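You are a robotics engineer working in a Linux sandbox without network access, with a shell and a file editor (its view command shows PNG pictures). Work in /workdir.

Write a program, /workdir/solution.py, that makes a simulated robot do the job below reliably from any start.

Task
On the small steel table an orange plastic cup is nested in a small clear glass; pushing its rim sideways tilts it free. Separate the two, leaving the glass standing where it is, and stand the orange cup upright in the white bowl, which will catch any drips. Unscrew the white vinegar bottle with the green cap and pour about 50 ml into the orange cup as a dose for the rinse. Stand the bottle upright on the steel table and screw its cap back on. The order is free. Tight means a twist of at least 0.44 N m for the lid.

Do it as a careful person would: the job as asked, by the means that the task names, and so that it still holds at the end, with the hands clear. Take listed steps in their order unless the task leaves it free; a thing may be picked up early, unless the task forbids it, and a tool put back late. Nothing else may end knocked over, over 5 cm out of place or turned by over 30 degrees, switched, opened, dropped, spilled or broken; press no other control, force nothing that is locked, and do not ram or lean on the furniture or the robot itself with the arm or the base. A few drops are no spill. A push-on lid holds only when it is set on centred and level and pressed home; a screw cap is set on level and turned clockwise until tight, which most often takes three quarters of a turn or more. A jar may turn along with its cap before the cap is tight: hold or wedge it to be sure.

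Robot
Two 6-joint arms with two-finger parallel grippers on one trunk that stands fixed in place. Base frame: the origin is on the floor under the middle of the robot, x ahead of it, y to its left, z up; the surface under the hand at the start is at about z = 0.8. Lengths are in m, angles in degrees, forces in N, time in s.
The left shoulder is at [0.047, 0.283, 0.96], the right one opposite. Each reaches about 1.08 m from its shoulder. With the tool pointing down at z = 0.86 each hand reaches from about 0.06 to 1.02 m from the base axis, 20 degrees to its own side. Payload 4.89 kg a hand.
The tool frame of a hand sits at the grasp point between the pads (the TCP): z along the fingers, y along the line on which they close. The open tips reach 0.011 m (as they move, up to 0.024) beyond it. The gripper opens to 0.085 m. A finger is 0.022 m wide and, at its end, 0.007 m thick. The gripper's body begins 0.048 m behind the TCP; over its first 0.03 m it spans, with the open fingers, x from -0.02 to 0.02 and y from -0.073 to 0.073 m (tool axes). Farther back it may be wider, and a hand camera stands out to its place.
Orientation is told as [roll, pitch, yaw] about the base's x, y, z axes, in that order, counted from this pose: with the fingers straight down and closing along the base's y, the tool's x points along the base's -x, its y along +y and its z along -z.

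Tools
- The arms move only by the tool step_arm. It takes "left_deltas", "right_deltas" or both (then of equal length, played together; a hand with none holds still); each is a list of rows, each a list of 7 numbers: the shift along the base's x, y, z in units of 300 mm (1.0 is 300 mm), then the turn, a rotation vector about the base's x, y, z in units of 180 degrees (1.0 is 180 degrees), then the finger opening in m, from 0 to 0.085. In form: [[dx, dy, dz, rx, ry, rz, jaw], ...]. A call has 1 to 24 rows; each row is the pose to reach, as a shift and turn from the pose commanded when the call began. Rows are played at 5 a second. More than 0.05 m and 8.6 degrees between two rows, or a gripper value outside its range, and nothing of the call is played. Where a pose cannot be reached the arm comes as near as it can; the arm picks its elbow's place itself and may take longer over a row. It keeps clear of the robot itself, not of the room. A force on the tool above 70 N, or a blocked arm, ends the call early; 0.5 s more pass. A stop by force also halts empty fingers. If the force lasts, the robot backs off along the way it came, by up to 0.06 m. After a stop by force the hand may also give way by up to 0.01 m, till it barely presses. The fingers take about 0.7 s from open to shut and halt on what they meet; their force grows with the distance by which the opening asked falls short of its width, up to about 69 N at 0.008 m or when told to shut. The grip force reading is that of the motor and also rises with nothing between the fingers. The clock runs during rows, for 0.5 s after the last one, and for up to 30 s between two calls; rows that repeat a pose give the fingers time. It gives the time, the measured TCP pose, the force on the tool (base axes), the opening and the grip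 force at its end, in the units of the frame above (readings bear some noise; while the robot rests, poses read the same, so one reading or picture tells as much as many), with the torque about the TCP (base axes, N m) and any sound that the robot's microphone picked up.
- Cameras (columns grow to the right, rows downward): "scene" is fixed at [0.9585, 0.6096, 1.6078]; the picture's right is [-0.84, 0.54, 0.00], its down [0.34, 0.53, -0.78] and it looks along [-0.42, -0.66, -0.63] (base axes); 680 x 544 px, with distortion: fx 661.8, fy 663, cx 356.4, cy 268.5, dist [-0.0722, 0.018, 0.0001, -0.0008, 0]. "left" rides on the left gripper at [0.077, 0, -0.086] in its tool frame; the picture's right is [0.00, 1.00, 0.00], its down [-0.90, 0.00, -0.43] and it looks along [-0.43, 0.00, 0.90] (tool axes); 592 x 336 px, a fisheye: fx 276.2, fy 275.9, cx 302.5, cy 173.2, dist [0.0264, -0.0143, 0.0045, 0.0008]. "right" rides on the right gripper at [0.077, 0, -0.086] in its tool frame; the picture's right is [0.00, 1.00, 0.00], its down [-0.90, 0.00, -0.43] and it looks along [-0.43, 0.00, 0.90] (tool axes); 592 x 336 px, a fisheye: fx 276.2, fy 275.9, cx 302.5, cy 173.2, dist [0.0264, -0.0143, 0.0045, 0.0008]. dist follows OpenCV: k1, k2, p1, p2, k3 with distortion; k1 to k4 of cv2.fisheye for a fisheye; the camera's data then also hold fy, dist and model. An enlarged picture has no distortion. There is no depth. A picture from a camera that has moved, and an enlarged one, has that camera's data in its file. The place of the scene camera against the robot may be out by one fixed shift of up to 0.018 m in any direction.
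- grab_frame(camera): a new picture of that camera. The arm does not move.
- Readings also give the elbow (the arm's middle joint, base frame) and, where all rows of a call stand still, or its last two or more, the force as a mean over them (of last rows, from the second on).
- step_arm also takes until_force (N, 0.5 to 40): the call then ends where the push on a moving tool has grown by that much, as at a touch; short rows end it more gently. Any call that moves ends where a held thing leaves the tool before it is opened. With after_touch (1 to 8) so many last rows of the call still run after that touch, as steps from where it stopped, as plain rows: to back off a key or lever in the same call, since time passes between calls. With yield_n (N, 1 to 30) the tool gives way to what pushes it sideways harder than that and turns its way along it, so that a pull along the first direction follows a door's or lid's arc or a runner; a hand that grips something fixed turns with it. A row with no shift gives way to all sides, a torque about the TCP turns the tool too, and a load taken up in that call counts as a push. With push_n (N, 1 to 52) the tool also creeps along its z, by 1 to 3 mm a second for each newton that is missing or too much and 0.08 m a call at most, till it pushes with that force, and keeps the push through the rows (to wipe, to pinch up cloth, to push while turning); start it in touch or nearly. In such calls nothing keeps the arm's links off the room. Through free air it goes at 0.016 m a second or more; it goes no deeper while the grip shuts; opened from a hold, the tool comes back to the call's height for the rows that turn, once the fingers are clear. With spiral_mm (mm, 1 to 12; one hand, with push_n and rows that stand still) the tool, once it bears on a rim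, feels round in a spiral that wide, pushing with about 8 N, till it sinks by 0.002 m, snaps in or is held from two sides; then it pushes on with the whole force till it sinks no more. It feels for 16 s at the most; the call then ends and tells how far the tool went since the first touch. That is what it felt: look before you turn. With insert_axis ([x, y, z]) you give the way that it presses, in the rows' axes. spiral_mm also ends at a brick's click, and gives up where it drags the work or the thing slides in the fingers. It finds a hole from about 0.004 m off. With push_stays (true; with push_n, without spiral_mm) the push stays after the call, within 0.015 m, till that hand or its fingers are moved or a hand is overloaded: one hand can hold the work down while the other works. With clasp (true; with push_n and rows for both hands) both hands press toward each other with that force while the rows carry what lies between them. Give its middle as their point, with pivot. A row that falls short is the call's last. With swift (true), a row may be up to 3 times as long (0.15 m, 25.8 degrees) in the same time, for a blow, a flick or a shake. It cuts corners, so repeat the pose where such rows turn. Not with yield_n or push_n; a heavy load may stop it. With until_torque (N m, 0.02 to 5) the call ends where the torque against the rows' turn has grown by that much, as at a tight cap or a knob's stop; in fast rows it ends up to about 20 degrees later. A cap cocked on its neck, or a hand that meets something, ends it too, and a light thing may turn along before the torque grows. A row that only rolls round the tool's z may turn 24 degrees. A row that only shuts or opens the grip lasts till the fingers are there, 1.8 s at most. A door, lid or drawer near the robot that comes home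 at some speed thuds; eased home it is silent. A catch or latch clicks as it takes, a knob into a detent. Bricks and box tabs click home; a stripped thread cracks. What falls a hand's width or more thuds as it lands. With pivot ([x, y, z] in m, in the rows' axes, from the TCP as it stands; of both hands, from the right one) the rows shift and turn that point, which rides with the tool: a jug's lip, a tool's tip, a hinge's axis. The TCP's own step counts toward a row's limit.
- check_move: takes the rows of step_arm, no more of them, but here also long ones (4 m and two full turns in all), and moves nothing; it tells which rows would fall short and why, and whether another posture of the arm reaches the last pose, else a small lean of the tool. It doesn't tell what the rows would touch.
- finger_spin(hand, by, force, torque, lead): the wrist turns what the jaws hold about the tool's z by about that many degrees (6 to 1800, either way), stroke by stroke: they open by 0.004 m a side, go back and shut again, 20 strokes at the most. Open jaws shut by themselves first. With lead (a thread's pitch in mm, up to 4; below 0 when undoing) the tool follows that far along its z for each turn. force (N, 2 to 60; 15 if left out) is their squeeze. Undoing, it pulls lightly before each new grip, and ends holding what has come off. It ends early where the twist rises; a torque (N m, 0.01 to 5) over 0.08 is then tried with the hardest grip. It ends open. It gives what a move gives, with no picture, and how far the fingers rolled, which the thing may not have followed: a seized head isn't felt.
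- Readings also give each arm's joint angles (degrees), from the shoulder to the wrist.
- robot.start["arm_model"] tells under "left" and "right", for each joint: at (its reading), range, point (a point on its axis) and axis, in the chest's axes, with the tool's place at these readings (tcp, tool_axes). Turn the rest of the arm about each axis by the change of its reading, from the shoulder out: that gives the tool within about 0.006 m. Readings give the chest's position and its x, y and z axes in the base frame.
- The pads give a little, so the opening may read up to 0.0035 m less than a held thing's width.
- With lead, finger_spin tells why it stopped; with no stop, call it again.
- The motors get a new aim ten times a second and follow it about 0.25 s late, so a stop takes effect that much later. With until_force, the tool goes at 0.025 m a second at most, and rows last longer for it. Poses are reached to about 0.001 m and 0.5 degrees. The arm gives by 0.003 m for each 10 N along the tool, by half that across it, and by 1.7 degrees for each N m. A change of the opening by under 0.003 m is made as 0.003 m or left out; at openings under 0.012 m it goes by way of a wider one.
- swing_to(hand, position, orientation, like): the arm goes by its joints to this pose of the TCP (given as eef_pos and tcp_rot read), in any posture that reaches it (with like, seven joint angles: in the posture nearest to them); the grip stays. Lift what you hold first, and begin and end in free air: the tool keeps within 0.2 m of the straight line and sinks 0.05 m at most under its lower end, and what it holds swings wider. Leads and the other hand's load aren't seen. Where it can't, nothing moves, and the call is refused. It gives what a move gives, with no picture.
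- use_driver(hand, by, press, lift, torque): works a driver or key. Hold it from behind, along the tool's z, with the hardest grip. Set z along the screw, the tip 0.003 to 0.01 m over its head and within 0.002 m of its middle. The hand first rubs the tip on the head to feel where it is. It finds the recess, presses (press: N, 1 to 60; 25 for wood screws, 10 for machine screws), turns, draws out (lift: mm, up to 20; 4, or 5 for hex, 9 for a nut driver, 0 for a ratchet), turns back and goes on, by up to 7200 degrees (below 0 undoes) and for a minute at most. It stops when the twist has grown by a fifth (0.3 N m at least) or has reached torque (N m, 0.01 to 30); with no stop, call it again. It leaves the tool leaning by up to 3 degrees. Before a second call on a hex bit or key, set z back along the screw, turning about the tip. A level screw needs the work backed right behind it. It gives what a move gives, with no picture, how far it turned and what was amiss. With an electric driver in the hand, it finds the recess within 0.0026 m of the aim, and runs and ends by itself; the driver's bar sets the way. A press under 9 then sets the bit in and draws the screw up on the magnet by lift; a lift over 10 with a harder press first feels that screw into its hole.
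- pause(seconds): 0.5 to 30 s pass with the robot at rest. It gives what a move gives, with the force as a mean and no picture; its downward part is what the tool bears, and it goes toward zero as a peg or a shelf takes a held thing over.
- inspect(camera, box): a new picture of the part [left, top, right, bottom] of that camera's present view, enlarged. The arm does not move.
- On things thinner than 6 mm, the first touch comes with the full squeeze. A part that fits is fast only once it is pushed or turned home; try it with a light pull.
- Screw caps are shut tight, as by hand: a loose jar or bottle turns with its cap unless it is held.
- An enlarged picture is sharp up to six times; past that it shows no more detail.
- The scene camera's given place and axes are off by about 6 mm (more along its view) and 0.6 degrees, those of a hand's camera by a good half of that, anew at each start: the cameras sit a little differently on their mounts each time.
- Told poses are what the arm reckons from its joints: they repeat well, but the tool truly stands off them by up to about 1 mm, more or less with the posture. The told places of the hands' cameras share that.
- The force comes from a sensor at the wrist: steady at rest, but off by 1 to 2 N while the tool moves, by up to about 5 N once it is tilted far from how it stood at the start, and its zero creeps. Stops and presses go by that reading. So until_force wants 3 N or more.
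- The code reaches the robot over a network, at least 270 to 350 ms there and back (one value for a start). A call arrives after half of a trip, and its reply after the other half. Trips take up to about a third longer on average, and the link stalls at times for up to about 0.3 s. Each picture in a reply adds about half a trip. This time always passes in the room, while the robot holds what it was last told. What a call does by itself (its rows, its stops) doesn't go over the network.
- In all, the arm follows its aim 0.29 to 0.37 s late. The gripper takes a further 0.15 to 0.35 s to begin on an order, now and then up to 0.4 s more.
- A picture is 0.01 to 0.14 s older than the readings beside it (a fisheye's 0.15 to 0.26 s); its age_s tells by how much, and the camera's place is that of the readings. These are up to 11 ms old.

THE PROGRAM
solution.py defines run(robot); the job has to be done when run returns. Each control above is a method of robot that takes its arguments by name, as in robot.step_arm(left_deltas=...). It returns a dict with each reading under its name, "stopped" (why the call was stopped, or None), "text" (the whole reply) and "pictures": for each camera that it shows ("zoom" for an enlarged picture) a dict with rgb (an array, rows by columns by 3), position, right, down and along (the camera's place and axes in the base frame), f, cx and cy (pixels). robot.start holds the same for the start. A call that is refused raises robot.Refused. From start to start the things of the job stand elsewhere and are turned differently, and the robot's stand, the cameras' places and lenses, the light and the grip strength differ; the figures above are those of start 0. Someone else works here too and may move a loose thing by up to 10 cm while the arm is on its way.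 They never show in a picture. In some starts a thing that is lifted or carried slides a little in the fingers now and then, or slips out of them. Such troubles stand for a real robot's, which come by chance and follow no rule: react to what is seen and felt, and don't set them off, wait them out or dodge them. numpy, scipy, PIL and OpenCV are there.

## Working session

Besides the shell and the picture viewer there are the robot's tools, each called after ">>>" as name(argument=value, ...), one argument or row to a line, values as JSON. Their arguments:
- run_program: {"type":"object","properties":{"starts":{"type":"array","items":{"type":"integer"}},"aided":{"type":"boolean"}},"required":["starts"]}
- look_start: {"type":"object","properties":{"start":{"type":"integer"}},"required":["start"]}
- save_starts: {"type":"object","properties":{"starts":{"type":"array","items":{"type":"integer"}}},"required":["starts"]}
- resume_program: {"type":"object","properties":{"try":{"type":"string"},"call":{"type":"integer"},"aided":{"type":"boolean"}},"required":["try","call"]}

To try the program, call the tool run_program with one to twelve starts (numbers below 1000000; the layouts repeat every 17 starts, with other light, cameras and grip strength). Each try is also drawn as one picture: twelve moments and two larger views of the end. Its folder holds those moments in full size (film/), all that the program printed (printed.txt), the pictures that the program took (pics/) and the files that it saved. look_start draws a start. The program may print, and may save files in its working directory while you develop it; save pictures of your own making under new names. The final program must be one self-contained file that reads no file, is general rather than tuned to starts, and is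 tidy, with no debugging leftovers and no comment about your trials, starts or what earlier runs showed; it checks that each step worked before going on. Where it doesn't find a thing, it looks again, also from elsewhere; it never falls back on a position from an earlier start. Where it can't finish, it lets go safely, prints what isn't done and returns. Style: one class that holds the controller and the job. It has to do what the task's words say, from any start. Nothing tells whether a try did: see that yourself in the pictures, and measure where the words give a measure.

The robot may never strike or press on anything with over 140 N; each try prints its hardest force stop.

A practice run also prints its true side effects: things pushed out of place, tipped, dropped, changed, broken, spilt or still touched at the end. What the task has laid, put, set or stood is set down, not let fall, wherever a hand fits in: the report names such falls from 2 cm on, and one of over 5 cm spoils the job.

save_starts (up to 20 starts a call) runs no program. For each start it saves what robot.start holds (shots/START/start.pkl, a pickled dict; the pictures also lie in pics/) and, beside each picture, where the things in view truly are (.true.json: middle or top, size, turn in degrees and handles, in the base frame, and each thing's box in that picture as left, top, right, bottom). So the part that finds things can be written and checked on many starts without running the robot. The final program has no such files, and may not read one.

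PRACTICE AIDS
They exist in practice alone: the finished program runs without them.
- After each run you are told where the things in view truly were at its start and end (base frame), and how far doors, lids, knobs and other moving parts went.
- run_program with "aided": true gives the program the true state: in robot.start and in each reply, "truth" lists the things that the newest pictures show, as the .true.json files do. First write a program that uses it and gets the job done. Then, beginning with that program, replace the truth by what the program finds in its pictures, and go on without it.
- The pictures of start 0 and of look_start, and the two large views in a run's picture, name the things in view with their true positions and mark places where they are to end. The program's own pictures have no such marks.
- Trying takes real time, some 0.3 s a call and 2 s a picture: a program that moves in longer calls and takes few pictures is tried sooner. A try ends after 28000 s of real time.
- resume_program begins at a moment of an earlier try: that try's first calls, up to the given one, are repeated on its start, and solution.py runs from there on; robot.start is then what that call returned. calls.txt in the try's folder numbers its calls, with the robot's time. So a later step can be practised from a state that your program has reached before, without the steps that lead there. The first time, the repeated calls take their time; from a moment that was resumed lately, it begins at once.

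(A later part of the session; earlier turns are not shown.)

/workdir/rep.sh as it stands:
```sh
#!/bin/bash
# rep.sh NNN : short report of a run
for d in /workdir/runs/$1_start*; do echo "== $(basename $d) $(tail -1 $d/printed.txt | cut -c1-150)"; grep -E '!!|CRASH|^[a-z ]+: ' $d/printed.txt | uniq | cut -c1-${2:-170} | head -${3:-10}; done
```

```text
[195 355 r1884]    stop: the twist at the wrist rose to the torque asked for | heard: None
[195 355 r1884]     finger_spin {'time': 354.8, 'fingers rolled': 264.0, 'strokes': 4} [0.4456, 0.2079, 1.0119] 0.0521 [0.446, 0.208, 1.001] | rolled 264.0
[197 358 r1897]    see bottle right 0.02 [0.4454 0.2074 1.    ] sc 1.00 dz -0.3 err [-0.6 -0.6]
[197 358 r1897] let_go right
[198 363 r1912] let_go left
The orange cup holds about 51 ml.
                                                                                                                                                                                                                                                                                                                                                                                                                                                                                                                                                                                                                                                                                                                                                                                                                                                                                                                                                                                                                                                                                                                                                                                                                                                                                                                                                                                                                                                                                                                                                                                                                                                                         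                                                                                                                                                                                                                                                                                                   |
END [] poured 51.3 t 374 calls 202 cpu 11

start 1090: the program ran to its end; ended at 425 s after 229 calls; force stops 0; side effects: none; picture: runs/038_start1090/film.png
truly, at the start (base frame, m): dosing cup middle [0.74, 0.002, 0.843], turned 90.0 degrees; breakfast bowl middle [0.592, -0.169, 0.827], turned -157.0 degrees; cleaning vinegar bottle middle [0.362, -0.109, 0.904], turned -152.0 degrees; ware table top [0.6, -0.02, 0.8], turned 90.0 degrees; stud press lever middle [0.599, -0.43, 1.089], turned to -0.0 degrees (shut 0.0, open 19.0); press ram middle [0.64, -0.43, 0.991], slid to -0.0 (shut 0.0, open 0.042); lid middle [0.89, -0.32, 1.11], turned -100.0 degrees; apron strap middle [0.498, -0.425, 0.862], its own corners [[0.536, -0.559, 0.861], [0.544, -0.299, 0.861], [0.473, -0.293, 0.861], [0.464, -0.551, 0.862]], 100% lying open; softener bottle middle [0.89, -0.32, 0.989], turned -100.0 degrees; press stud middle [0.73, -0.535, 0.863], turned 90.0 degrees; lid middle [0.362, -0.109, 1.0], turned -152.0 degrees; press stud middle [0.73, -0.56, 0.863], turned 90.0 degrees; coat button middle [0.7, -0.62, 0.862], turned 90.0 degrees; lost property tray middle [0.56, -0.69, 0.875], turned -90.0 degrees; descaling tablet middle [0.9, -0.49, 0.867], turned 90.0 degrees; dishwasher tablet middle [0.88, -0.55, 0.867], turned 110.0 degrees
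truly, at the end (base frame, m): dosing cup middle [0.591, -0.168, 0.839], turned 75.0 degrees; breakfast bowl middle [0.592, -0.169, 0.827], turned -157.0 degrees; cleaning vinegar bottle middle [0.364, -0.109, 0.904], turned -155.0 degrees; ware table top [0.6, -0.02, 0.8], turned 90.0 degrees; lid middle [0.364, -0.109, 1.0], turned -126.0 degrees; stud press lever middle [0.599, -0.43, 1.089], turned to -0.0 degrees (shut 0.0, open 19.0); press ram middle [0.64, -0.43, 0.991], slid to -0.0 (shut 0.0, open 0.042); apron strap middle [0.498, -0.425, 0.862], its own corners [[0.536, -0.559, 0.861], [0.544, -0.299, 0.861], [0.473, -0.293, 0.861], [0.464, -0.551, 0.862]], 100% lying open
truly, parts that move: stud press lever turns from 0 (shut) to 19 (open) degrees: -0 at the start, -0 to -0 on the way, -0 at the end; press ram slides from 0 (shut) to 42 (open) mm: -0 at the start, -0 to -0 on the way, -0 at the end
 [0.0005, 0.0001, 0.0]} [0.3639, -0.1083, 1.0159] 0.0353 [0.364, -0.109, 1.004] | rolled None
[219 374 r2225] tighten
[222 406 r2381]    stop: the twist at the wrist rose to the torque asked for | heard: None
[222 406 r2381]     finger_spin {'time': 406.5, 'fingers rolled': 263.0, 'strokes': 4} [0.3631, -0.109, 1.0093] 0.0521 [0.363, -0.109, 1.001] | rolled 263.0
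[224 409 r2397]    see bottle right 0.02 [ 0.3643 -0.1094  1.    ] sc 0.99 dz -0.8 err [ 0.3 -0.4]
[224 409 r2397] let_go right
[225 413 r2411] let_go left
The orange cup holds about 57 ml.
                                                                                                                                                                                                                                                                                                                                                                                                                                                                                                                                                                                                                                                                                                                                                                                                                                                                                                                                                                                                                                                                                                                                                                                                                                                                                                                                                                                                                                                                                                                                                                                                                                                                                                                                                                                                                                                                                                                                                                            |
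END [] poured 57.3 t 425 calls 229 cpu 12

start 1107: the program ran to its end; ended at 410 s after 212 calls; force stops 0; side effects: none; picture: runs/038_start1107/film.png
truly, at the start (base frame, m): dosing cup middle [0.74, 0.002, 0.843], turned 90.0 degrees; breakfast bowl middle [0.592, -0.169, 0.827], turned -157.0 degrees; cleaning vinegar bottle middle [0.362, -0.109, 0.904], turned -151.0 degrees; ware table top [0.6, -0.02, 0.8], turned 90.0 degrees; stud press lever middle [0.599, -0.43, 1.089], turned to -0.0 degrees (shut 0.0, open 19.0); press ram middle [0.64, -0.43, 0.991], slid to -0.0 (shut 0.0, open 0.042); apron strap middle [0.498, -0.425, 0.862], its own corners [[0.536, -0.559, 0.861], [0.544, -0.299, 0.861], [0.473, -0.293, 0.861], [0.464, -0.551, 0.862]], 100% lying open; lid middle [0.362, -0.109, 1.0], turned -151.0 degrees; lid middle [0.89, -0.32, 1.11], turned -100.0 degrees; softener bottle middle [0.89, -0.32, 0.989], turned -100.0 degrees; press stud middle [0.73, -0.535, 0.863], turned 90.0 degrees; press stud middle [0.73, -0.56, 0.863], turned 90.0 degrees; coat button middle [0.7, -0.62, 0.862], turned 90.0 degrees
truly, at the end (base frame, m): dosing cup middle [0.592, -0.168, 0.839], turned 75.0 degrees; breakfast bowl middle [0.592, -0.169, 0.827], turned -157.0 degrees; cleaning vinegar bottle middle [0.363, -0.11, 0.904], turned -156.0 degrees; ware table top [0.6, -0.02, 0.8], turned 90.0 degrees; lid middle [0.363, -0.11, 1.0], turned -97.0 degrees; stud press lever middle [0.599, -0.43, 1.089], turned to -0.0 degrees (shut 0.0, open 19.0); press ram middle [0.64, -0.43, 0.991], slid to -0.0 (shut 0.0, open 0.042); apron strap middle [0.498, -0.425, 0.862], its own corners [[0.536, -0.559, 0.861], [0.544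, -0.299, 0.861], [0.473, -0.293, 0.861], [0.464, -0.551, 0.862]], 100% lying open
truly, parts that move: stud press lever turns from 0 (shut) to 19 (open) degrees: -0 at the start, -0 to -0 on the way, -0 at the end; press ram slides from 0 (shut) to 42 (open) mm: -0 at the start, -0 to -0 on the way, -0 at the end
ight hand): the force on the tool changed by as much as was asked; the commanded | heard: None
[202 359 r1798] tighten
[205 392 r1938]    stop: the twist at the wrist rose to the torque asked for | heard: None
[205 392 r1938]     finger_spin {'time': 391.6, 'fingers rolled': 264.0, 'strokes': 4} [0.3623, -0.1099, 1.0121] 0.0514 [0.363, -0.11, 1.001] | rolled 264.0
[207 394 r1962]    see bottle right 0.02 [ 0.3647 -0.1108  1.    ] sc 0.99 dz 0.6 err [ 1.7 -0.8]
[207 394 r1962] let_go right
[208 398 r1981] let_go left
The orange cup holds about 49 ml.
                                                                                                                                                                                                                                                                                                                                                                                                                                                                                                                                                                                                                                                                                                                                                                                                                                                                                                                                                                                                                                                                                                                                                                                                                                                                                                                                                                                                                                                                                                                                                                                     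                                                                                                                                                                                                                                                                                                                                                                                       |
END [] poured 49.4 t 410 calls 212 cpu 11

start 1125: the program ran to its end; ended at 396 s after 222 calls; force stops 0; side effects: none; picture: runs/038_start1125/film.png
truly, at the start (base frame, m): dosing cup middle [0.79, -0.08, 0.843], turned 90.0 degrees; breakfast bowl middle [0.569, 0.072, 0.827], turned 179.0 degrees; cleaning vinegar bottle middle [0.438, 0.035, 0.904], turned -138.0 degrees; ware table top [0.65, -0.02, 0.8], turned 90.0 degrees; stud press lever middle [0.649, -0.43, 1.089], turned to -0.0 degrees (shut 0.0, open 19.0); press ram middle [0.69, -0.43, 0.991], slid to -0.0 (shut 0.0, open 0.042); lid middle [0.438, 0.035, 1.0], turned -138.0 degrees; apron strap middle [0.548, -0.425, 0.862], its own corners [[0.586, -0.559, 0.861], [0.594, -0.299, 0.861], [0.523, -0.293, 0.861], [0.514, -0.551, 0.862]], 100% lying open; lid middle [0.94, -0.32, 1.11], turned -100.0 degrees; softener bottle middle [0.94, -0.32, 0.989], turned -100.0 degrees; press stud middle [0.78, -0.535, 0.863], turned 90.0 degrees; press stud middle [0.78, -0.56, 0.863], turned 90.0 degrees
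truly, at the end (base frame, m): dosing cup middle [0.568, 0.072, 0.839], turned 106.0 degrees; breakfast bowl middle [0.569, 0.072, 0.827], turned 179.0 degrees; cleaning vinegar bottle middle [0.439, 0.036, 0.904], turned -145.0 degrees; ware table top [0.65, -0.02, 0.8], turned 90.0 degrees; stud press lever middle [0.649, -0.43, 1.089], turned to -0.0 degrees (shut 0.0, open 19.0); lid middle [0.439, 0.036, 1.0], turned -79.0 degrees
truly, parts that move: stud press lever turns from 0 (shut) to 19 (open) degrees: -0 at the start, -0 to -0 on the way, -0 at the end; press ram slides from 0 (shut) to 42 (open) mm: -0 at the start, -0 to -0 on the way, -0 at the end
 (right hand): the force on the tool changed by as much as was asked; the commanded | heard: None
[211 341 r1969] tighten
[214 374 r2116]    stop: the twist at the wrist rose to the torque asked for | heard: None
[214 374 r2116]     finger_spin {'time': 373.9, 'fingers rolled': 250.0, 'strokes': 4} [0.4388, 0.0354, 1.0118] 0.0521 [0.439, 0.035, 1.001] | rolled 250.0
[216 377 r2141]    see bottle right 0.02 [0.4379 0.0357 1.    ] sc 0.99 dz -0.6 err [-1.1 -0.3]
[216 377 r2141] let_go right
[217 381 r2167] let_go left
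The orange cup holds about 52 ml.
                                                                                                                                                                                                                                                                                                                                                                                                                                                                                                                                                                                                                                                                                                                                                                                                                                                                                                                                                                                                                                                                                                                                                                                                                                                                                                                                                                                                                                                                                                                                                                                                                                                                                                                                                                                                                                                                                                                                                                            |
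END [] poured 51.8 t 396 calls 222 cpu 11

start 1126: the program ran to its end; ended at 437 s after 232 calls; force stops 0; side effects: none; picture: runs/038_start1126/film.png
truly, at the start (base frame, m): dosing cup middle [0.656, 0.07, 0.843], turned 90.0 degrees; breakfast bowl middle [0.453, -0.075, 0.827], turned 96.0 degrees; cleaning vinegar bottle middle [0.281, 0.167, 0.904], turned -79.0 degrees; ware table top [0.6, 0.08, 0.8], turned 90.0 degrees; stud press lever middle [0.599, -0.33, 1.089], turned to -0.0 degrees (shut 0.0, open 19.0); press ram middle [0.64, -0.33, 0.991], slid to -0.0 (shut 0.0, open 0.042); apron strap middle [0.498, -0.325, 0.862], its own corners [[0.536, -0.459, 0.861], [0.544, -0.199, 0.861], [0.473, -0.193, 0.861], [0.464, -0.451, 0.862]], 100% lying open; lid middle [0.89, -0.22, 1.11], turned -100.0 degrees; lid middle [0.281, 0.167, 1.0], turned -79.0 degrees; softener bottle middle [0.89, -0.22, 0.989], turned -100.0 degrees; small glass middle [0.656, 0.07, 0.825], turned 90.0 degrees; breakfast cup middle [0.776, 0.004, 0.838], turned 90.0 degrees
truly, at the end (base frame, m): dosing cup middle [0.452, -0.073, 0.839], turned 74.0 degrees; breakfast bowl middle [0.453, -0.075, 0.827], turned 95.0 degrees; cleaning vinegar bottle middle [0.398, 0.138, 0.904], turned -94.0 degrees; ware table top [0.6, 0.08, 0.8], turned 90.0 degrees; stud press lever middle [0.599, -0.33, 1.089], turned to -0.0 degrees (shut 0.0, open 19.0); lid middle [0.398, 0.138, 1.001], turned -150.0 degrees; press ram middle [0.64, -0.33, 0.991], slid to -0.0 (shut 0.0, open 0.042); apron strap middle [0.498, -0.325, 0.862], its own corners [[0.536, -0.459, 0.861], [0.544, -0.199, 0.861], [0.473, -0.193, 0.861], [0.464, -0.451, 0.862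]], 100% lying open
truly, parts that move: stud press lever turns from 0 (shut) to 19 (open) degrees: -0 at the start, -0 to -0 on the way, -0 at the end; press ram slides from 0 (shut) to 42 (open) mm: -0 at the start, -0 to -0 on the way, -0 at the end
ose is now the measured one'} [0.3935, 0.1347, 1.0155] 0.0355 [0.395, 0.135, 1.004] | rolled None
[222 384 r2140] tighten
[225 418 r2261]    stop: the twist at the wrist rose to the torque asked for | heard: None
[225 418 r2261]     finger_spin {'time': 417.7, 'fingers rolled': 265.0, 'strokes': 4} [0.3944, 0.1365, 1.0123] 0.0521 [0.397, 0.136, 1.001] | rolled 265.0
[227 421 r2276]    see bottle right 0.02 [0.3959 0.1367 1.    ] sc 0.99 dz -0.4 err [-2.1 -0.3]
[227 421 r2276] let_go right
[228 425 r2294] let_go left
The orange cup holds about 51 ml.
                                                                                                                                                                                                                                                                                                                                                                                                                                                                                                                                                                                                                                                                                                                                                                                                                                                                                                                                                                                                                                                                                                                                                                                                                                                                                                                                                                                                                                                                                                                                                                                                                                                    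                                                                                                                                                                                                                                                                                                                        |
END [] poured 50.8 t 437 calls 232 cpu 14

start 1073: the program ran to its end; ended at 411 s after 235 calls; force stops 0; side effects: none; picture: runs/038_start1073/film.png
truly, at the start (base frame, m): dosing cup middle [0.74, 0.002, 0.843], turned 90.0 degrees; breakfast bowl middle [0.592, -0.169, 0.827], turned -157.0 degrees; cleaning vinegar bottle middle [0.362, -0.109, 0.904], turned -152.0 degrees; ware table top [0.6, -0.02, 0.8], turned 90.0 degrees; stud press lever middle [0.599, -0.43, 1.089], turned to -0.0 degrees (shut 0.0, open 19.0); press ram middle [0.64, -0.43, 0.991], slid to -0.0 (shut 0.0, open 0.042); lid middle [0.362, -0.109, 1.0], turned -152.0 degrees; lid middle [0.89, -0.32, 1.11], turned -100.0 degrees; apron strap middle [0.498, -0.425, 0.862], its own corners [[0.536, -0.559, 0.861], [0.544, -0.299, 0.861], [0.473, -0.293, 0.861], [0.464, -0.551, 0.862]], 100% lying open; small glass middle [0.74, 0.002, 0.825], turned 90.0 degrees; softener bottle middle [0.89, -0.32, 0.989], turned -100.0 degrees
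truly, at the end (base frame, m): dosing cup middle [0.593, -0.168, 0.839], turned 76.0 degrees; breakfast bowl middle [0.592, -0.169, 0.827], turned -157.0 degrees; cleaning vinegar bottle middle [0.364, -0.109, 0.904], turned -155.0 degrees; ware table top [0.6, -0.02, 0.8], turned 90.0 degrees; lid middle [0.363, -0.109, 1.0], turned -125.0 degrees; stud press lever middle [0.599, -0.43, 1.089], turned to -0.0 degrees (shut 0.0, open 19.0); press ram middle [0.64, -0.43, 0.991], slid to -0.0 (shut 0.0, open 0.042); apron strap middle [0.498, -0.425, 0.862], its own corners [[0.536, -0.559, 0.861], [0.544, -0.299, 0.861], [0.473, -0.293, 0.861], [0.464, -0.551, 0.862]], 100% lying open
truly, parts that move: stud press lever turns from 0 (shut) to 19 (open) degrees: -0 at the start, -0 to -0 on the way, -0 at the end; press ram slides from 0 (shut) to 42 (open) mm: -0 at the start, -0 to -0 on the way, -0 at the end
right hand): the force on the tool changed by as much as was asked; the commanded | heard: None
[225 361 r2245] tighten
[228 393 r2367]    stop: the twist at the wrist rose to the torque asked for | heard: None
[228 393 r2367]     finger_spin {'time': 393.0, 'fingers rolled': 264.0, 'strokes': 4} [0.3633, -0.1087, 1.0126] 0.052 [0.364, -0.109, 1.001] | rolled 264.0
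[230 396 r2381]    see bottle right 0.02 [ 0.3643 -0.1083  1.    ] sc 1.00 dz -0.1 err [0.3 0.7]
[230 396 r2381] let_go right
[231 399 r2393] let_go left
The orange cup holds about 51 ml.
                                                                                                                                                                                                                                                                                                                                                                                                                                                                                                                                                                                                                                                                                                                                                                                                                                                                                                                                                                                                                                                                                                                                                                                                                                                                                                                                                                                                                                                                                                                                                                                                                                                                                                                                                                                                                                                                                                                                                                            |
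END [] poured 51.3 t 411 calls 235 cpu 12

start 1029: the program ran to its end; ended at 390 s after 214 calls; force stops 0; side effects: none; picture: runs/038_start1029/film.png
truly, at the start (base frame, m): dosing cup middle [0.761, -0.03, 0.843], turned 90.0 degrees; breakfast bowl middle [0.422, 0.065, 0.827], turned -104.0 degrees; cleaning vinegar bottle middle [0.533, -0.152, 0.904], turned -77.0 degrees; ware table top [0.65, -0.02, 0.8], turned 90.0 degrees; stud press lever middle [0.649, -0.43, 1.089], turned to -0.0 degrees (shut 0.0, open 19.0); lid middle [0.533, -0.152, 1.0], turned -77.0 degrees; press ram middle [0.69, -0.43, 0.991], slid to -0.0 (shut 0.0, open 0.042); apron strap middle [0.548, -0.425, 0.862], its own corners [[0.586, -0.559, 0.861], [0.594, -0.299, 0.861], [0.523, -0.293, 0.861], [0.514, -0.551, 0.862]], 100% lying open
truly, at the end (base frame, m): dosing cup middle [0.422, 0.064, 0.839], turned 105.0 degrees; breakfast bowl middle [0.422, 0.065, 0.827], turned -104.0 degrees; cleaning vinegar bottle middle [0.533, -0.153, 0.904], turned -85.0 degrees; ware table top [0.65, -0.02, 0.8], turned 90.0 degrees; lid middle [0.533, -0.153, 1.001], turned 6.0 degrees; stud press lever middle [0.649, -0.43, 1.089], turned to -0.0 degrees (shut 0.0, open 19.0)
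truly, parts that move: stud press lever turns from 0 (shut) to 19 (open) degrees: -0 at the start, -0 to -0 on the way, -0 at the end; press ram slides from 0 (shut) to 42 (open) mm: -0 at the start, -0 to -0 on the way, -0 at the end
(right hand): the force on the tool changed by as much as was asked; the commanded | heard: None
[203 337 r2140] tighten
[206 369 r2258]    stop: the twist at the wrist rose to the torque asked for | heard: None
[206 369 r2258]     finger_spin {'time': 369.1, 'fingers rolled': 259.0, 'strokes': 4} [0.5336, -0.1524, 1.012] 0.0516 [0.534, -0.152, 1.001] | rolled 259.0
[208 372 r2273]    see bottle right 0.02 [ 0.5333 -0.1525  1.    ] sc 1.00 dz 0.3 err [0.3 0.5]
[208 372 r2273] let_go right
[209 376 r2286] let_go left
The orange cup holds about 49 ml.
                                                                                                                                                                                                                                                                                                                                                                                                                                                                                                                                                                                                                                                                                                                                                                                                                                                                                                                                                                                                                                                                                                                                                                                                                                                                                                                                                                                                                                                                                                                                                                                                                                                                        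                                                                                                                                                                                                                                                                                                    |
END [] poured 49.4 t 390 calls 214 cpu 12
```

```bash
cd /workdir && cp solution_031.py solution.py; bash rep.sh 038 150 8; echo; head -40 runs/038_start1109/printed.txt | cut -c1-140; echo; grep -n "bring_bottle" runs/038_start1039/printed.txt; sed -n '/bring_bottle/,$p' runs/038_start1039/printed.txt | head -70 | cut -c1-170
```

```text
== 038_start1029 END [] poured 49.4 t 390 calls 214 cpu 12
== 038_start1039 END ['stand the bottle up and screw its cap tight'] poured 0.0 t 859 calls 419 cpu 22
[75 175 r485]  !! stop: stopped in row 20 (right hand): the held thing left the tool; the commanded pose is now the measured | heard: None
[75 175 r485]  !! raised RuntimeError('the right arm was stopped: stopped in row 20 (right hand): the held thing left the tool; the commanded pose is 
lay cap: the right arm was stopped: stopped in row 20 (right hand): the held thing left the tool; the commanded pose is now the measured one
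[75 175 r485] !! recover
[81 184 r507] !! after {'bottle': ([0.362, -0.11, 0.904], 0, 81), 'cup': ([0.593, -0.168, 0.839], 0, 81), 'cap': ([0.521, -0.025, 0.811], 180, 81)}
[89 201 r555]   !! slid bottle [-6.  -0.4 -1.1] tilt 2
[140 249 r803]  !! raised RuntimeError('the cup has been moved')
pour: the cup has been moved
== 038_start1073 END [] poured 51.3 t 411 calls 235 cpu 12
== 038_start1085 END [] poured 51.3 t 374 calls 202 cpu 11
[83 179 r512]    !! slid bottle [-10.8   0.7   1.4] tilt 0
[183 302 r1691]   !! slid cap [ 0.4  0.6 -5.1] tilt 1
== 038_start1090 END [] poured 57.3 t 425 calls 229 cpu 12
== 038_start1107 END [] poured 49.4 t 410 calls 212 cpu 11
== 038_start1109 END ['stand the orange cup in the bowl', 'pour the dose', 'stand the bottle up and screw its cap tight'] poured 0.0 t 504 calls 319 cpu 21
[75 122 r364]    !! raised RuntimeError('the bottle is not to be found')
[75 122 r364]   !! raised RuntimeError('the bottle is not to be found')
[75 122 r364]  !! raised RuntimeError('the bottle is not to be found')
get bearings: the bottle is not to be found
[75 122 r364] !! recover
[78 124 r373] !! after {'bottle': ([0.281, 0.167, 0.904], 0, 78), 'cup': ([0.656, 0.07, 0.843], 0, 78), 'cap': ([0.281, 0.167, 1.0], 0, 78)}
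[155 246 r650]    !! raised RuntimeError('the bottle is not to be found')
[155 246 r650]   !! raised RuntimeError('the bottle is not to be found')
== 038_start1116 END [] poured 54.3 t 471 calls 256 cpu 15
[35 67 r212]  !! slid cup [ 1.4  1.4 -1.9] tilt 4
[73 169 r469]    !! slid bottle [-23.7  -0.    1.8] tilt 0
[73 169 r469]    !! raised RuntimeError('the bottle has slid in the fingers')
[73 169 r469]   !! raised RuntimeError('the bottle has slid in the fingers')
[73 169 r469]  !! raised RuntimeError('the bottle has slid in the fingers')
pour: the bottle has slid in the fingers
[73 169 r469] !! recover
[76 172 r481] !! after {'bottle': ([0.582, 0.119, 0.905], 0, 76), 'cup': ([0.411, 0.083, 0.839], 0, 76), 'cap': ([0.627, -0.02, 0.811], 0, 76)}
== 038_start1125 END [] poured 51.8 t 396 calls 222 cpu 11
[77 174 r549]    !! slid bottle [-23.4  -0.3   3.1] tilt 0
[77 174 r549]    !! raised RuntimeError('the bottle has slid in the fingers')
[77 174 r549]   !! raised RuntimeError('the bottle has slid in the fingers')
[77 174 r549]  !! raised RuntimeError('the bottle has slid in the fingers')
pour: the bottle has slid in the fingers
[77 174 r549] !! recover
[80 177 r559] !! after {'bottle': ([0.439, 0.035, 0.905], 0, 80), 'cup': ([0.568, 0.072, 0.839], 0, 80), 'cap': ([0.603, -0.098, 0.811], 0, 80)}
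[185 292 r1767]  !! slid bottle [-2.5 -0.8  0.1] tilt 0
== 038_start1126 END [] poured 50.8 t 437 calls 232 cpu 14
== 038_start1136 END [] poured 54.3 t 387 calls 214 cpu 11
== 038_start917344 END [] poured 51.3 t 391 calls 228 cpu 12
[78 169 r541]    !! slid bottle [-22.   -0.2   2.2] tilt 1
[78 169 r541]    !! raised RuntimeError('the bottle has slid in the fingers')
[78 169 r541]   !! raised RuntimeError('the bottle has slid in the fingers')
[78 169 r541]  !! raised RuntimeError('the bottle has slid in the fingers')
pour: the bottle has slid in the fingers
[78 169 r541] !! recover
[81 172 r553] !! after {'bottle': ([0.496, -0.111, 0.907], 1, 81), 'cup': ([0.67, 0.107, 0.839], 0, 81), 'cap': ([0.678, -0.105, 0.811], 0, 81)}

[0 0 r0] get_bearings
[1 3 r7]  calibrate right
[1 3 r7]   locate right bottle
[3 7 r19]      see bottle right 0.02 none
[4 7 r23]      see bottle right None none
[5 7 r27]      see bottle scene None [0.2656 0.1747 1.    ] sc 0.73 dz 55.7 err [-15.4   7.7]
[7 10 r33]      see bottle right 0.02 none
[8 10 r36]      see bottle right None none
[9 10 r39]      see bottle scene None [0.2656 0.1747 1.    ] sc 0.73 dz 55.7 err [-15.4   7.7]
[9 10 r39]    survey right
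[11 16 r49]       see bottle right None none
[13 19 r58]       see bottle right None none
[15 23 r69]       see bottle right None none
[17 26 r79]       see bottle right None none
[19 29 r87]       see bottle right None none
[21 33 r99]      see bottle right 0.02 none
[22 33 r102]      see bottle right None none
[23 33 r105]      see bottle scene None [0.2648 0.1749 1.    ] sc 0.66 dz 64.5 err [-16.2   7.9]
[23 33 r105]    survey right
[25 38 r115]       see bottle right None none
[27 42 r127]       see bottle right None none
[29 46 r139]       see bottle right None none
[31 50 r149]       see bottle right None none
[33 53 r158]       see bottle right None none
[35 57 r168]      see bottle right 0.02 none
[36 57 r171]      see bottle right None none
[37 57 r174]      see bottle scene None [0.2649 0.1748 1.    ] sc 0.66 dz 63.8 err [-16.1   7.8]
[37 57 r174]    survey right
[39 62 r184]       see bottle right None none
[41 65 r193]       see bottle right None none
[43 69 r203]       see bottle right None none
[45 72 r215]       see bottle right None none
[47 75 r224]       see bottle right None none
[49 79 r235]      see bottle right 0.02 none
[50 79 r239]      see bottle right None none
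[51 79 r243]      see bottle scene None [0.2648 0.1748 1.    ] sc 0.66 dz 63.9 err [-16.2   7.8]
[51 79 r243]    survey right
[53 84 r254]       see bottle right None none
[55 87 r265]       see bottle right None none
[57 91 r277]       see bottle right None none

71:[81 184 r507]  bring_bottle
116:[154 283 r917]  bring_bottle
134:[168 302 r970]  bring_bottle
154:[194 356 r1239]  bring_bottle
[81 184 r507]  bring_bottle
[84 192 r525]     see cup scene None [ 0.593 -0.169  0.874] sc 0.80 dz 0.0 err [ 0. -1.]
[84 192 r525]   lift_bottle
[85 192 r529]      hold bottle [0. 0. 0.] w 0.0638 [-109.9    0.3   10.8] [ 0.996  0.006 -0.089] tilt 0.0 err [-0.8 -0.4 -0. ] true tilt 0 true in tool [-6.3 -0.   1.8]
[87 196 r537]      hold bottle [0. 0. 0.] w 0.0638 [-109.9    0.3   10.8] [ 0.996  0.006 -0.089] tilt 0.1 err [-0.7 -0.2  0.2] true tilt 0 true in tool [-6.5  0.2  2. ]
[89 201 r555]     hold bottle [-7.   0.   0.6] w 0.0631 [-116.8    0.3   11.5] [ 0.996  0.006 -0.089] tilt 0.2 err [ 0.8 -1.5 -0.9] true tilt 2 true in tool [-12.5  -0.2 
[89 201 r555]   !! slid bottle [-6.  -0.4 -1.1] tilt 2
[91 206 r568]     see cup right 0.015 [ 0.5931 -0.1689  0.874 ] sc 0.65 dz 0.0 err [ 0.1 -0.9]
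[93 210 r581]    hold bottle [-0.2  0.   0. ] w 0.0631 [-117.1    0.3   11.5] [ 0.996  0.006 -0.089] tilt 43.5 err [ 0.9  0.  -1.6] true tilt 43 true in tool [-12.4   0.1
[95 212 r590]    t 212.3 tilt 50.0 ml 0.0 fz -2.0 mean None true tilt 49
[96 212 r593]    hold bottle [0. 0. 0.] w 0.0631 [-117.1    0.3   11.5] [ 0.996  0.006 -0.089] tilt 49.5 err [ 0.8 -0.2 -2.5] true tilt 49 true in tool [-12.2  -0.8   0.7
[98 215 r599]    t 214.6 tilt 53.0 ml 0.0 fz -2.1 mean None true tilt 52
[100 216 r605]    t 216.3 tilt 56.0 ml 0.0 fz -2.0 mean None true tilt 55
[102 218 r613]    t 218.1 tilt 58.9 ml 0.0 fz -2.3 mean None true tilt 57
[103 218 r617]    hold bottle [0. 0. 0.] w 0.0631 [-117.1    0.3   11.5] [ 0.996  0.006 -0.089] tilt 58.4 err [ 0.9  0.7 -1.8] true tilt 57 true in tool [-12.1   0.1   0.
[105 220 r622]    t 220.3 tilt 61.7 ml 0.0 fz -1.9 mean None true tilt 60
[107 222 r628]    t 222.1 tilt 64.2 ml 0.0 fz -1.8 mean None true tilt 63
[109 224 r634]    t 223.8 tilt 66.6 ml 0.0 fz -2.1 mean None true tilt 65
[110 224 r639]    hold bottle [-0.2  0.   0. ] w 0.0631 [-117.3    0.3   11.5] [ 0.996  0.006 -0.089] tilt 66.3 err [ 1.8  1.3 -2. ] true tilt 65 true in tool [-11.9   0.
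[112 226 r646]    t 226.1 tilt 68.8 ml 0.0 fz -2.0 mean None true tilt 68
[114 228 r654]    t 227.9 tilt 70.8 ml 0.0 fz -2.2 mean None true tilt 70
[116 230 r662]    t 229.6 tilt 72.7 ml 0.0 fz -2.0 mean None true tilt 71
[117 230 r667]    hold bottle [-0.2  0.   0. ] w 0.0631 [-117.6    0.3   11.5] [ 0.996  0.006 -0.089] tilt 72.3 err [ 1.   1.9 -1.2] true tilt 71 true in tool [-11.9   0.
[119 232 r675]    t 231.8 tilt 74.5 ml 0.0 fz -2.4 mean None true tilt 73
[121 234 r683]    t 233.6 tilt 76.1 ml 0.0 fz -2.1 mean None true tilt 75
[123 235 r691]    t 235.4 tilt 77.6 ml 0.0 fz -2.2 mean None true tilt 76
[124 235 r696]    hold bottle [ 0.2  0.  -0. ] w 0.0631 [-117.3    0.3   11.5] [ 0.996  0.006 -0.089] tilt 77.1 err [ 0.9  1.4 -1. ] true tilt 76 true in tool [-12.3   0.
[126 238 r705]    t 237.6 tilt 79.1 ml 0.0 fz -2.3 mean None true tilt 78
[128 239 r712]    t 239.3 tilt 80.5 ml 0.0 fz -2.5 mean None true tilt 79
[130 241 r721]    t 241.1 tilt 81.9 ml 0.0 fz -2.9 mean None true tilt 80
[131 241 r726]    hold bottle [-0.2  0.   0. ] w 0.0631 [-117.6    0.3   11.5] [ 0.996  0.006 -0.089] tilt 81.4 err [ 1.6  2.4 -0.8] true tilt 80 true in tool [-11.7   1.
[133 243 r734]    t 243.4 tilt 83.3 ml 0.0 fz -2.3 mean None true tilt 82
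[135 245 r751]    t 245.1 tilt 84.7 ml 0.0 fz -2.9 mean None true tilt 83
[137 247 r772]    t 246.9 tilt 86.1 ml 0.0 fz -2.5 mean None true tilt 85
[138 247 r783]    hold bottle [-0.2  0.   0. ] w 0.0631 [-117.8    0.3   11.5] [ 0.996  0.006 -0.089] tilt 85.6 err [ 2.2  2.3 -1.4] true tilt 85 true in tool [-12.1   0.
[140 249 r803]  !! raised RuntimeError('the cup has been moved')
pour: the cup has been moved
[140 249 r803] !! recover
[144 259 r857]   see cup scene None [ 0.593 -0.169  0.874] sc 0.79 dz 0.0 err [ 0. -1.]
[145 259 r861] !! after {'bottle': ([0.592, -0.046, 0.932], 2, 145), 'cup': ([0.593, -0.168, 0.839], 0, 145), 'cap': ([0.521, -0.025, 0.811], 180, 145)}
[145 259 r861] return_bottle
[147 264 r876]    hold bottle [ 1.   0.  -0.1] w 0.0631 [-116.8    0.3   11.5] [ 0.996  0.006 -0.089] tilt 0.3 err [ 0.7 -1.8 -1.4] true tilt 2 true in tool [-12.   -0.6 
[148 269 r890]  grip_anew
[149 273 r899]     stop: stopped in row 15 (left hand): the force on the tool changed by as much as was asked; the commanded  | heard: None
[154 283 r917] pour
[154 283 r917]  bring_bottle
[155 283 r920]     see cup scene None [ 0.593 -0.169  0.874] sc 0.80 dz 0.0 err [ 0. -1.]
[155 283 r920]   lift_bottle
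[156 283 r924]      hold bottle [0. 0. 0.] w 0.0631 [-109.2    0.    10.1] [ 0.996  0.001 -0.085] tilt 0.0 err [-1.7  2.4  0. ] true tilt 0 true in tool [-5.4  0.3  4.2]
[158 286 r933]      hold bottle [-19.9   0.    1.7] w 0.0638 [-129.2    0.    11.8] [ 0.996  0.001 -0.085] tilt 0.1 err [-7.7  8.3  5.7] true tilt 0 true in tool [-30.2  
[158 286 r933]    !! slid bottle [-24.9  -0.9  10.5] tilt 0
[158 286 r933]    !! raised RuntimeError('the bottle has slid in the fingers')
[158 286 r933]   !! raised RuntimeError('the bottle has slid in the fingers')
[158 286 r933]  !! raised RuntimeError('the bottle has slid in the fingers')
pour: the bottle has slid in the fingers
[158 286 r933] !! recover
[160 289 r941]   see cup scene None [ 0.593 -0.169  0.874] sc 0.81 dz 0.0 err [ 0. -1.]
[161 289 r945] !! after {'bottle': ([0.367, -0.119, 0.904], 0, 161), 'cup': ([0.593, -0.168, 0.839], 0, 161), 'cap': ([0.521, -0.025, 0.811], 180, 161)}
[161 289 r945] return_bottle
[162 289 r949]    hold bottle [0. 0. 0.] w 0.0638 [-129.2    0.    11.8] [ 0.996  0.001 -0.085] tilt 0.0 err [-6.8  8.2  5.7] true tilt 0 true in tool [-30.3   0.1  14.1]
[162 289 r949]  grip_anew
[163 292 r953]     stop: stopped in row 4 (left hand): the force on the tool changed by as much as was asked; the commanded p | heard: None
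[168 302 r970] pour
[168 302 r970]  bring_bottle
[169 302 r973]     see cup scene None [ 0.593 -0.169  0.874] sc 0.80 dz 0.0 err [ 0. -1.]
[169 302 r973]   lift_bottle
[170 302 r977]      hold bottle [0. 0. 0.] w 0.0638 [-109.3    0.     9.2] [ 0.996  0.002 -0.084] tilt 0.0 err [-7.8  8.3  0. ] true tilt 0 true in tool [-4.7 -0.4 11.8]
[172 306 r986]      hold bottle [-2.5  0.   0.2] w 0.0635 [-111.8    0.     9.4] [ 0.996  0.002 -0.084] tilt 0.1 err [-7.8  9.4  0.4] true tilt 0 true in tool [-7.5  0.3 
[172 306 r986]    !! slid bottle [-2.8  0.7  1.1] tilt 0
[174 311 r1004]     hold bottle [-1.5  0.   0.1] w 0.0635 [-113.3    0.     9.5] [ 0.996  0.002 -0.084] tilt 0.0 err [-9.9  3.1  2. ] true tilt 4 true in tool [-10.8  -0.
```

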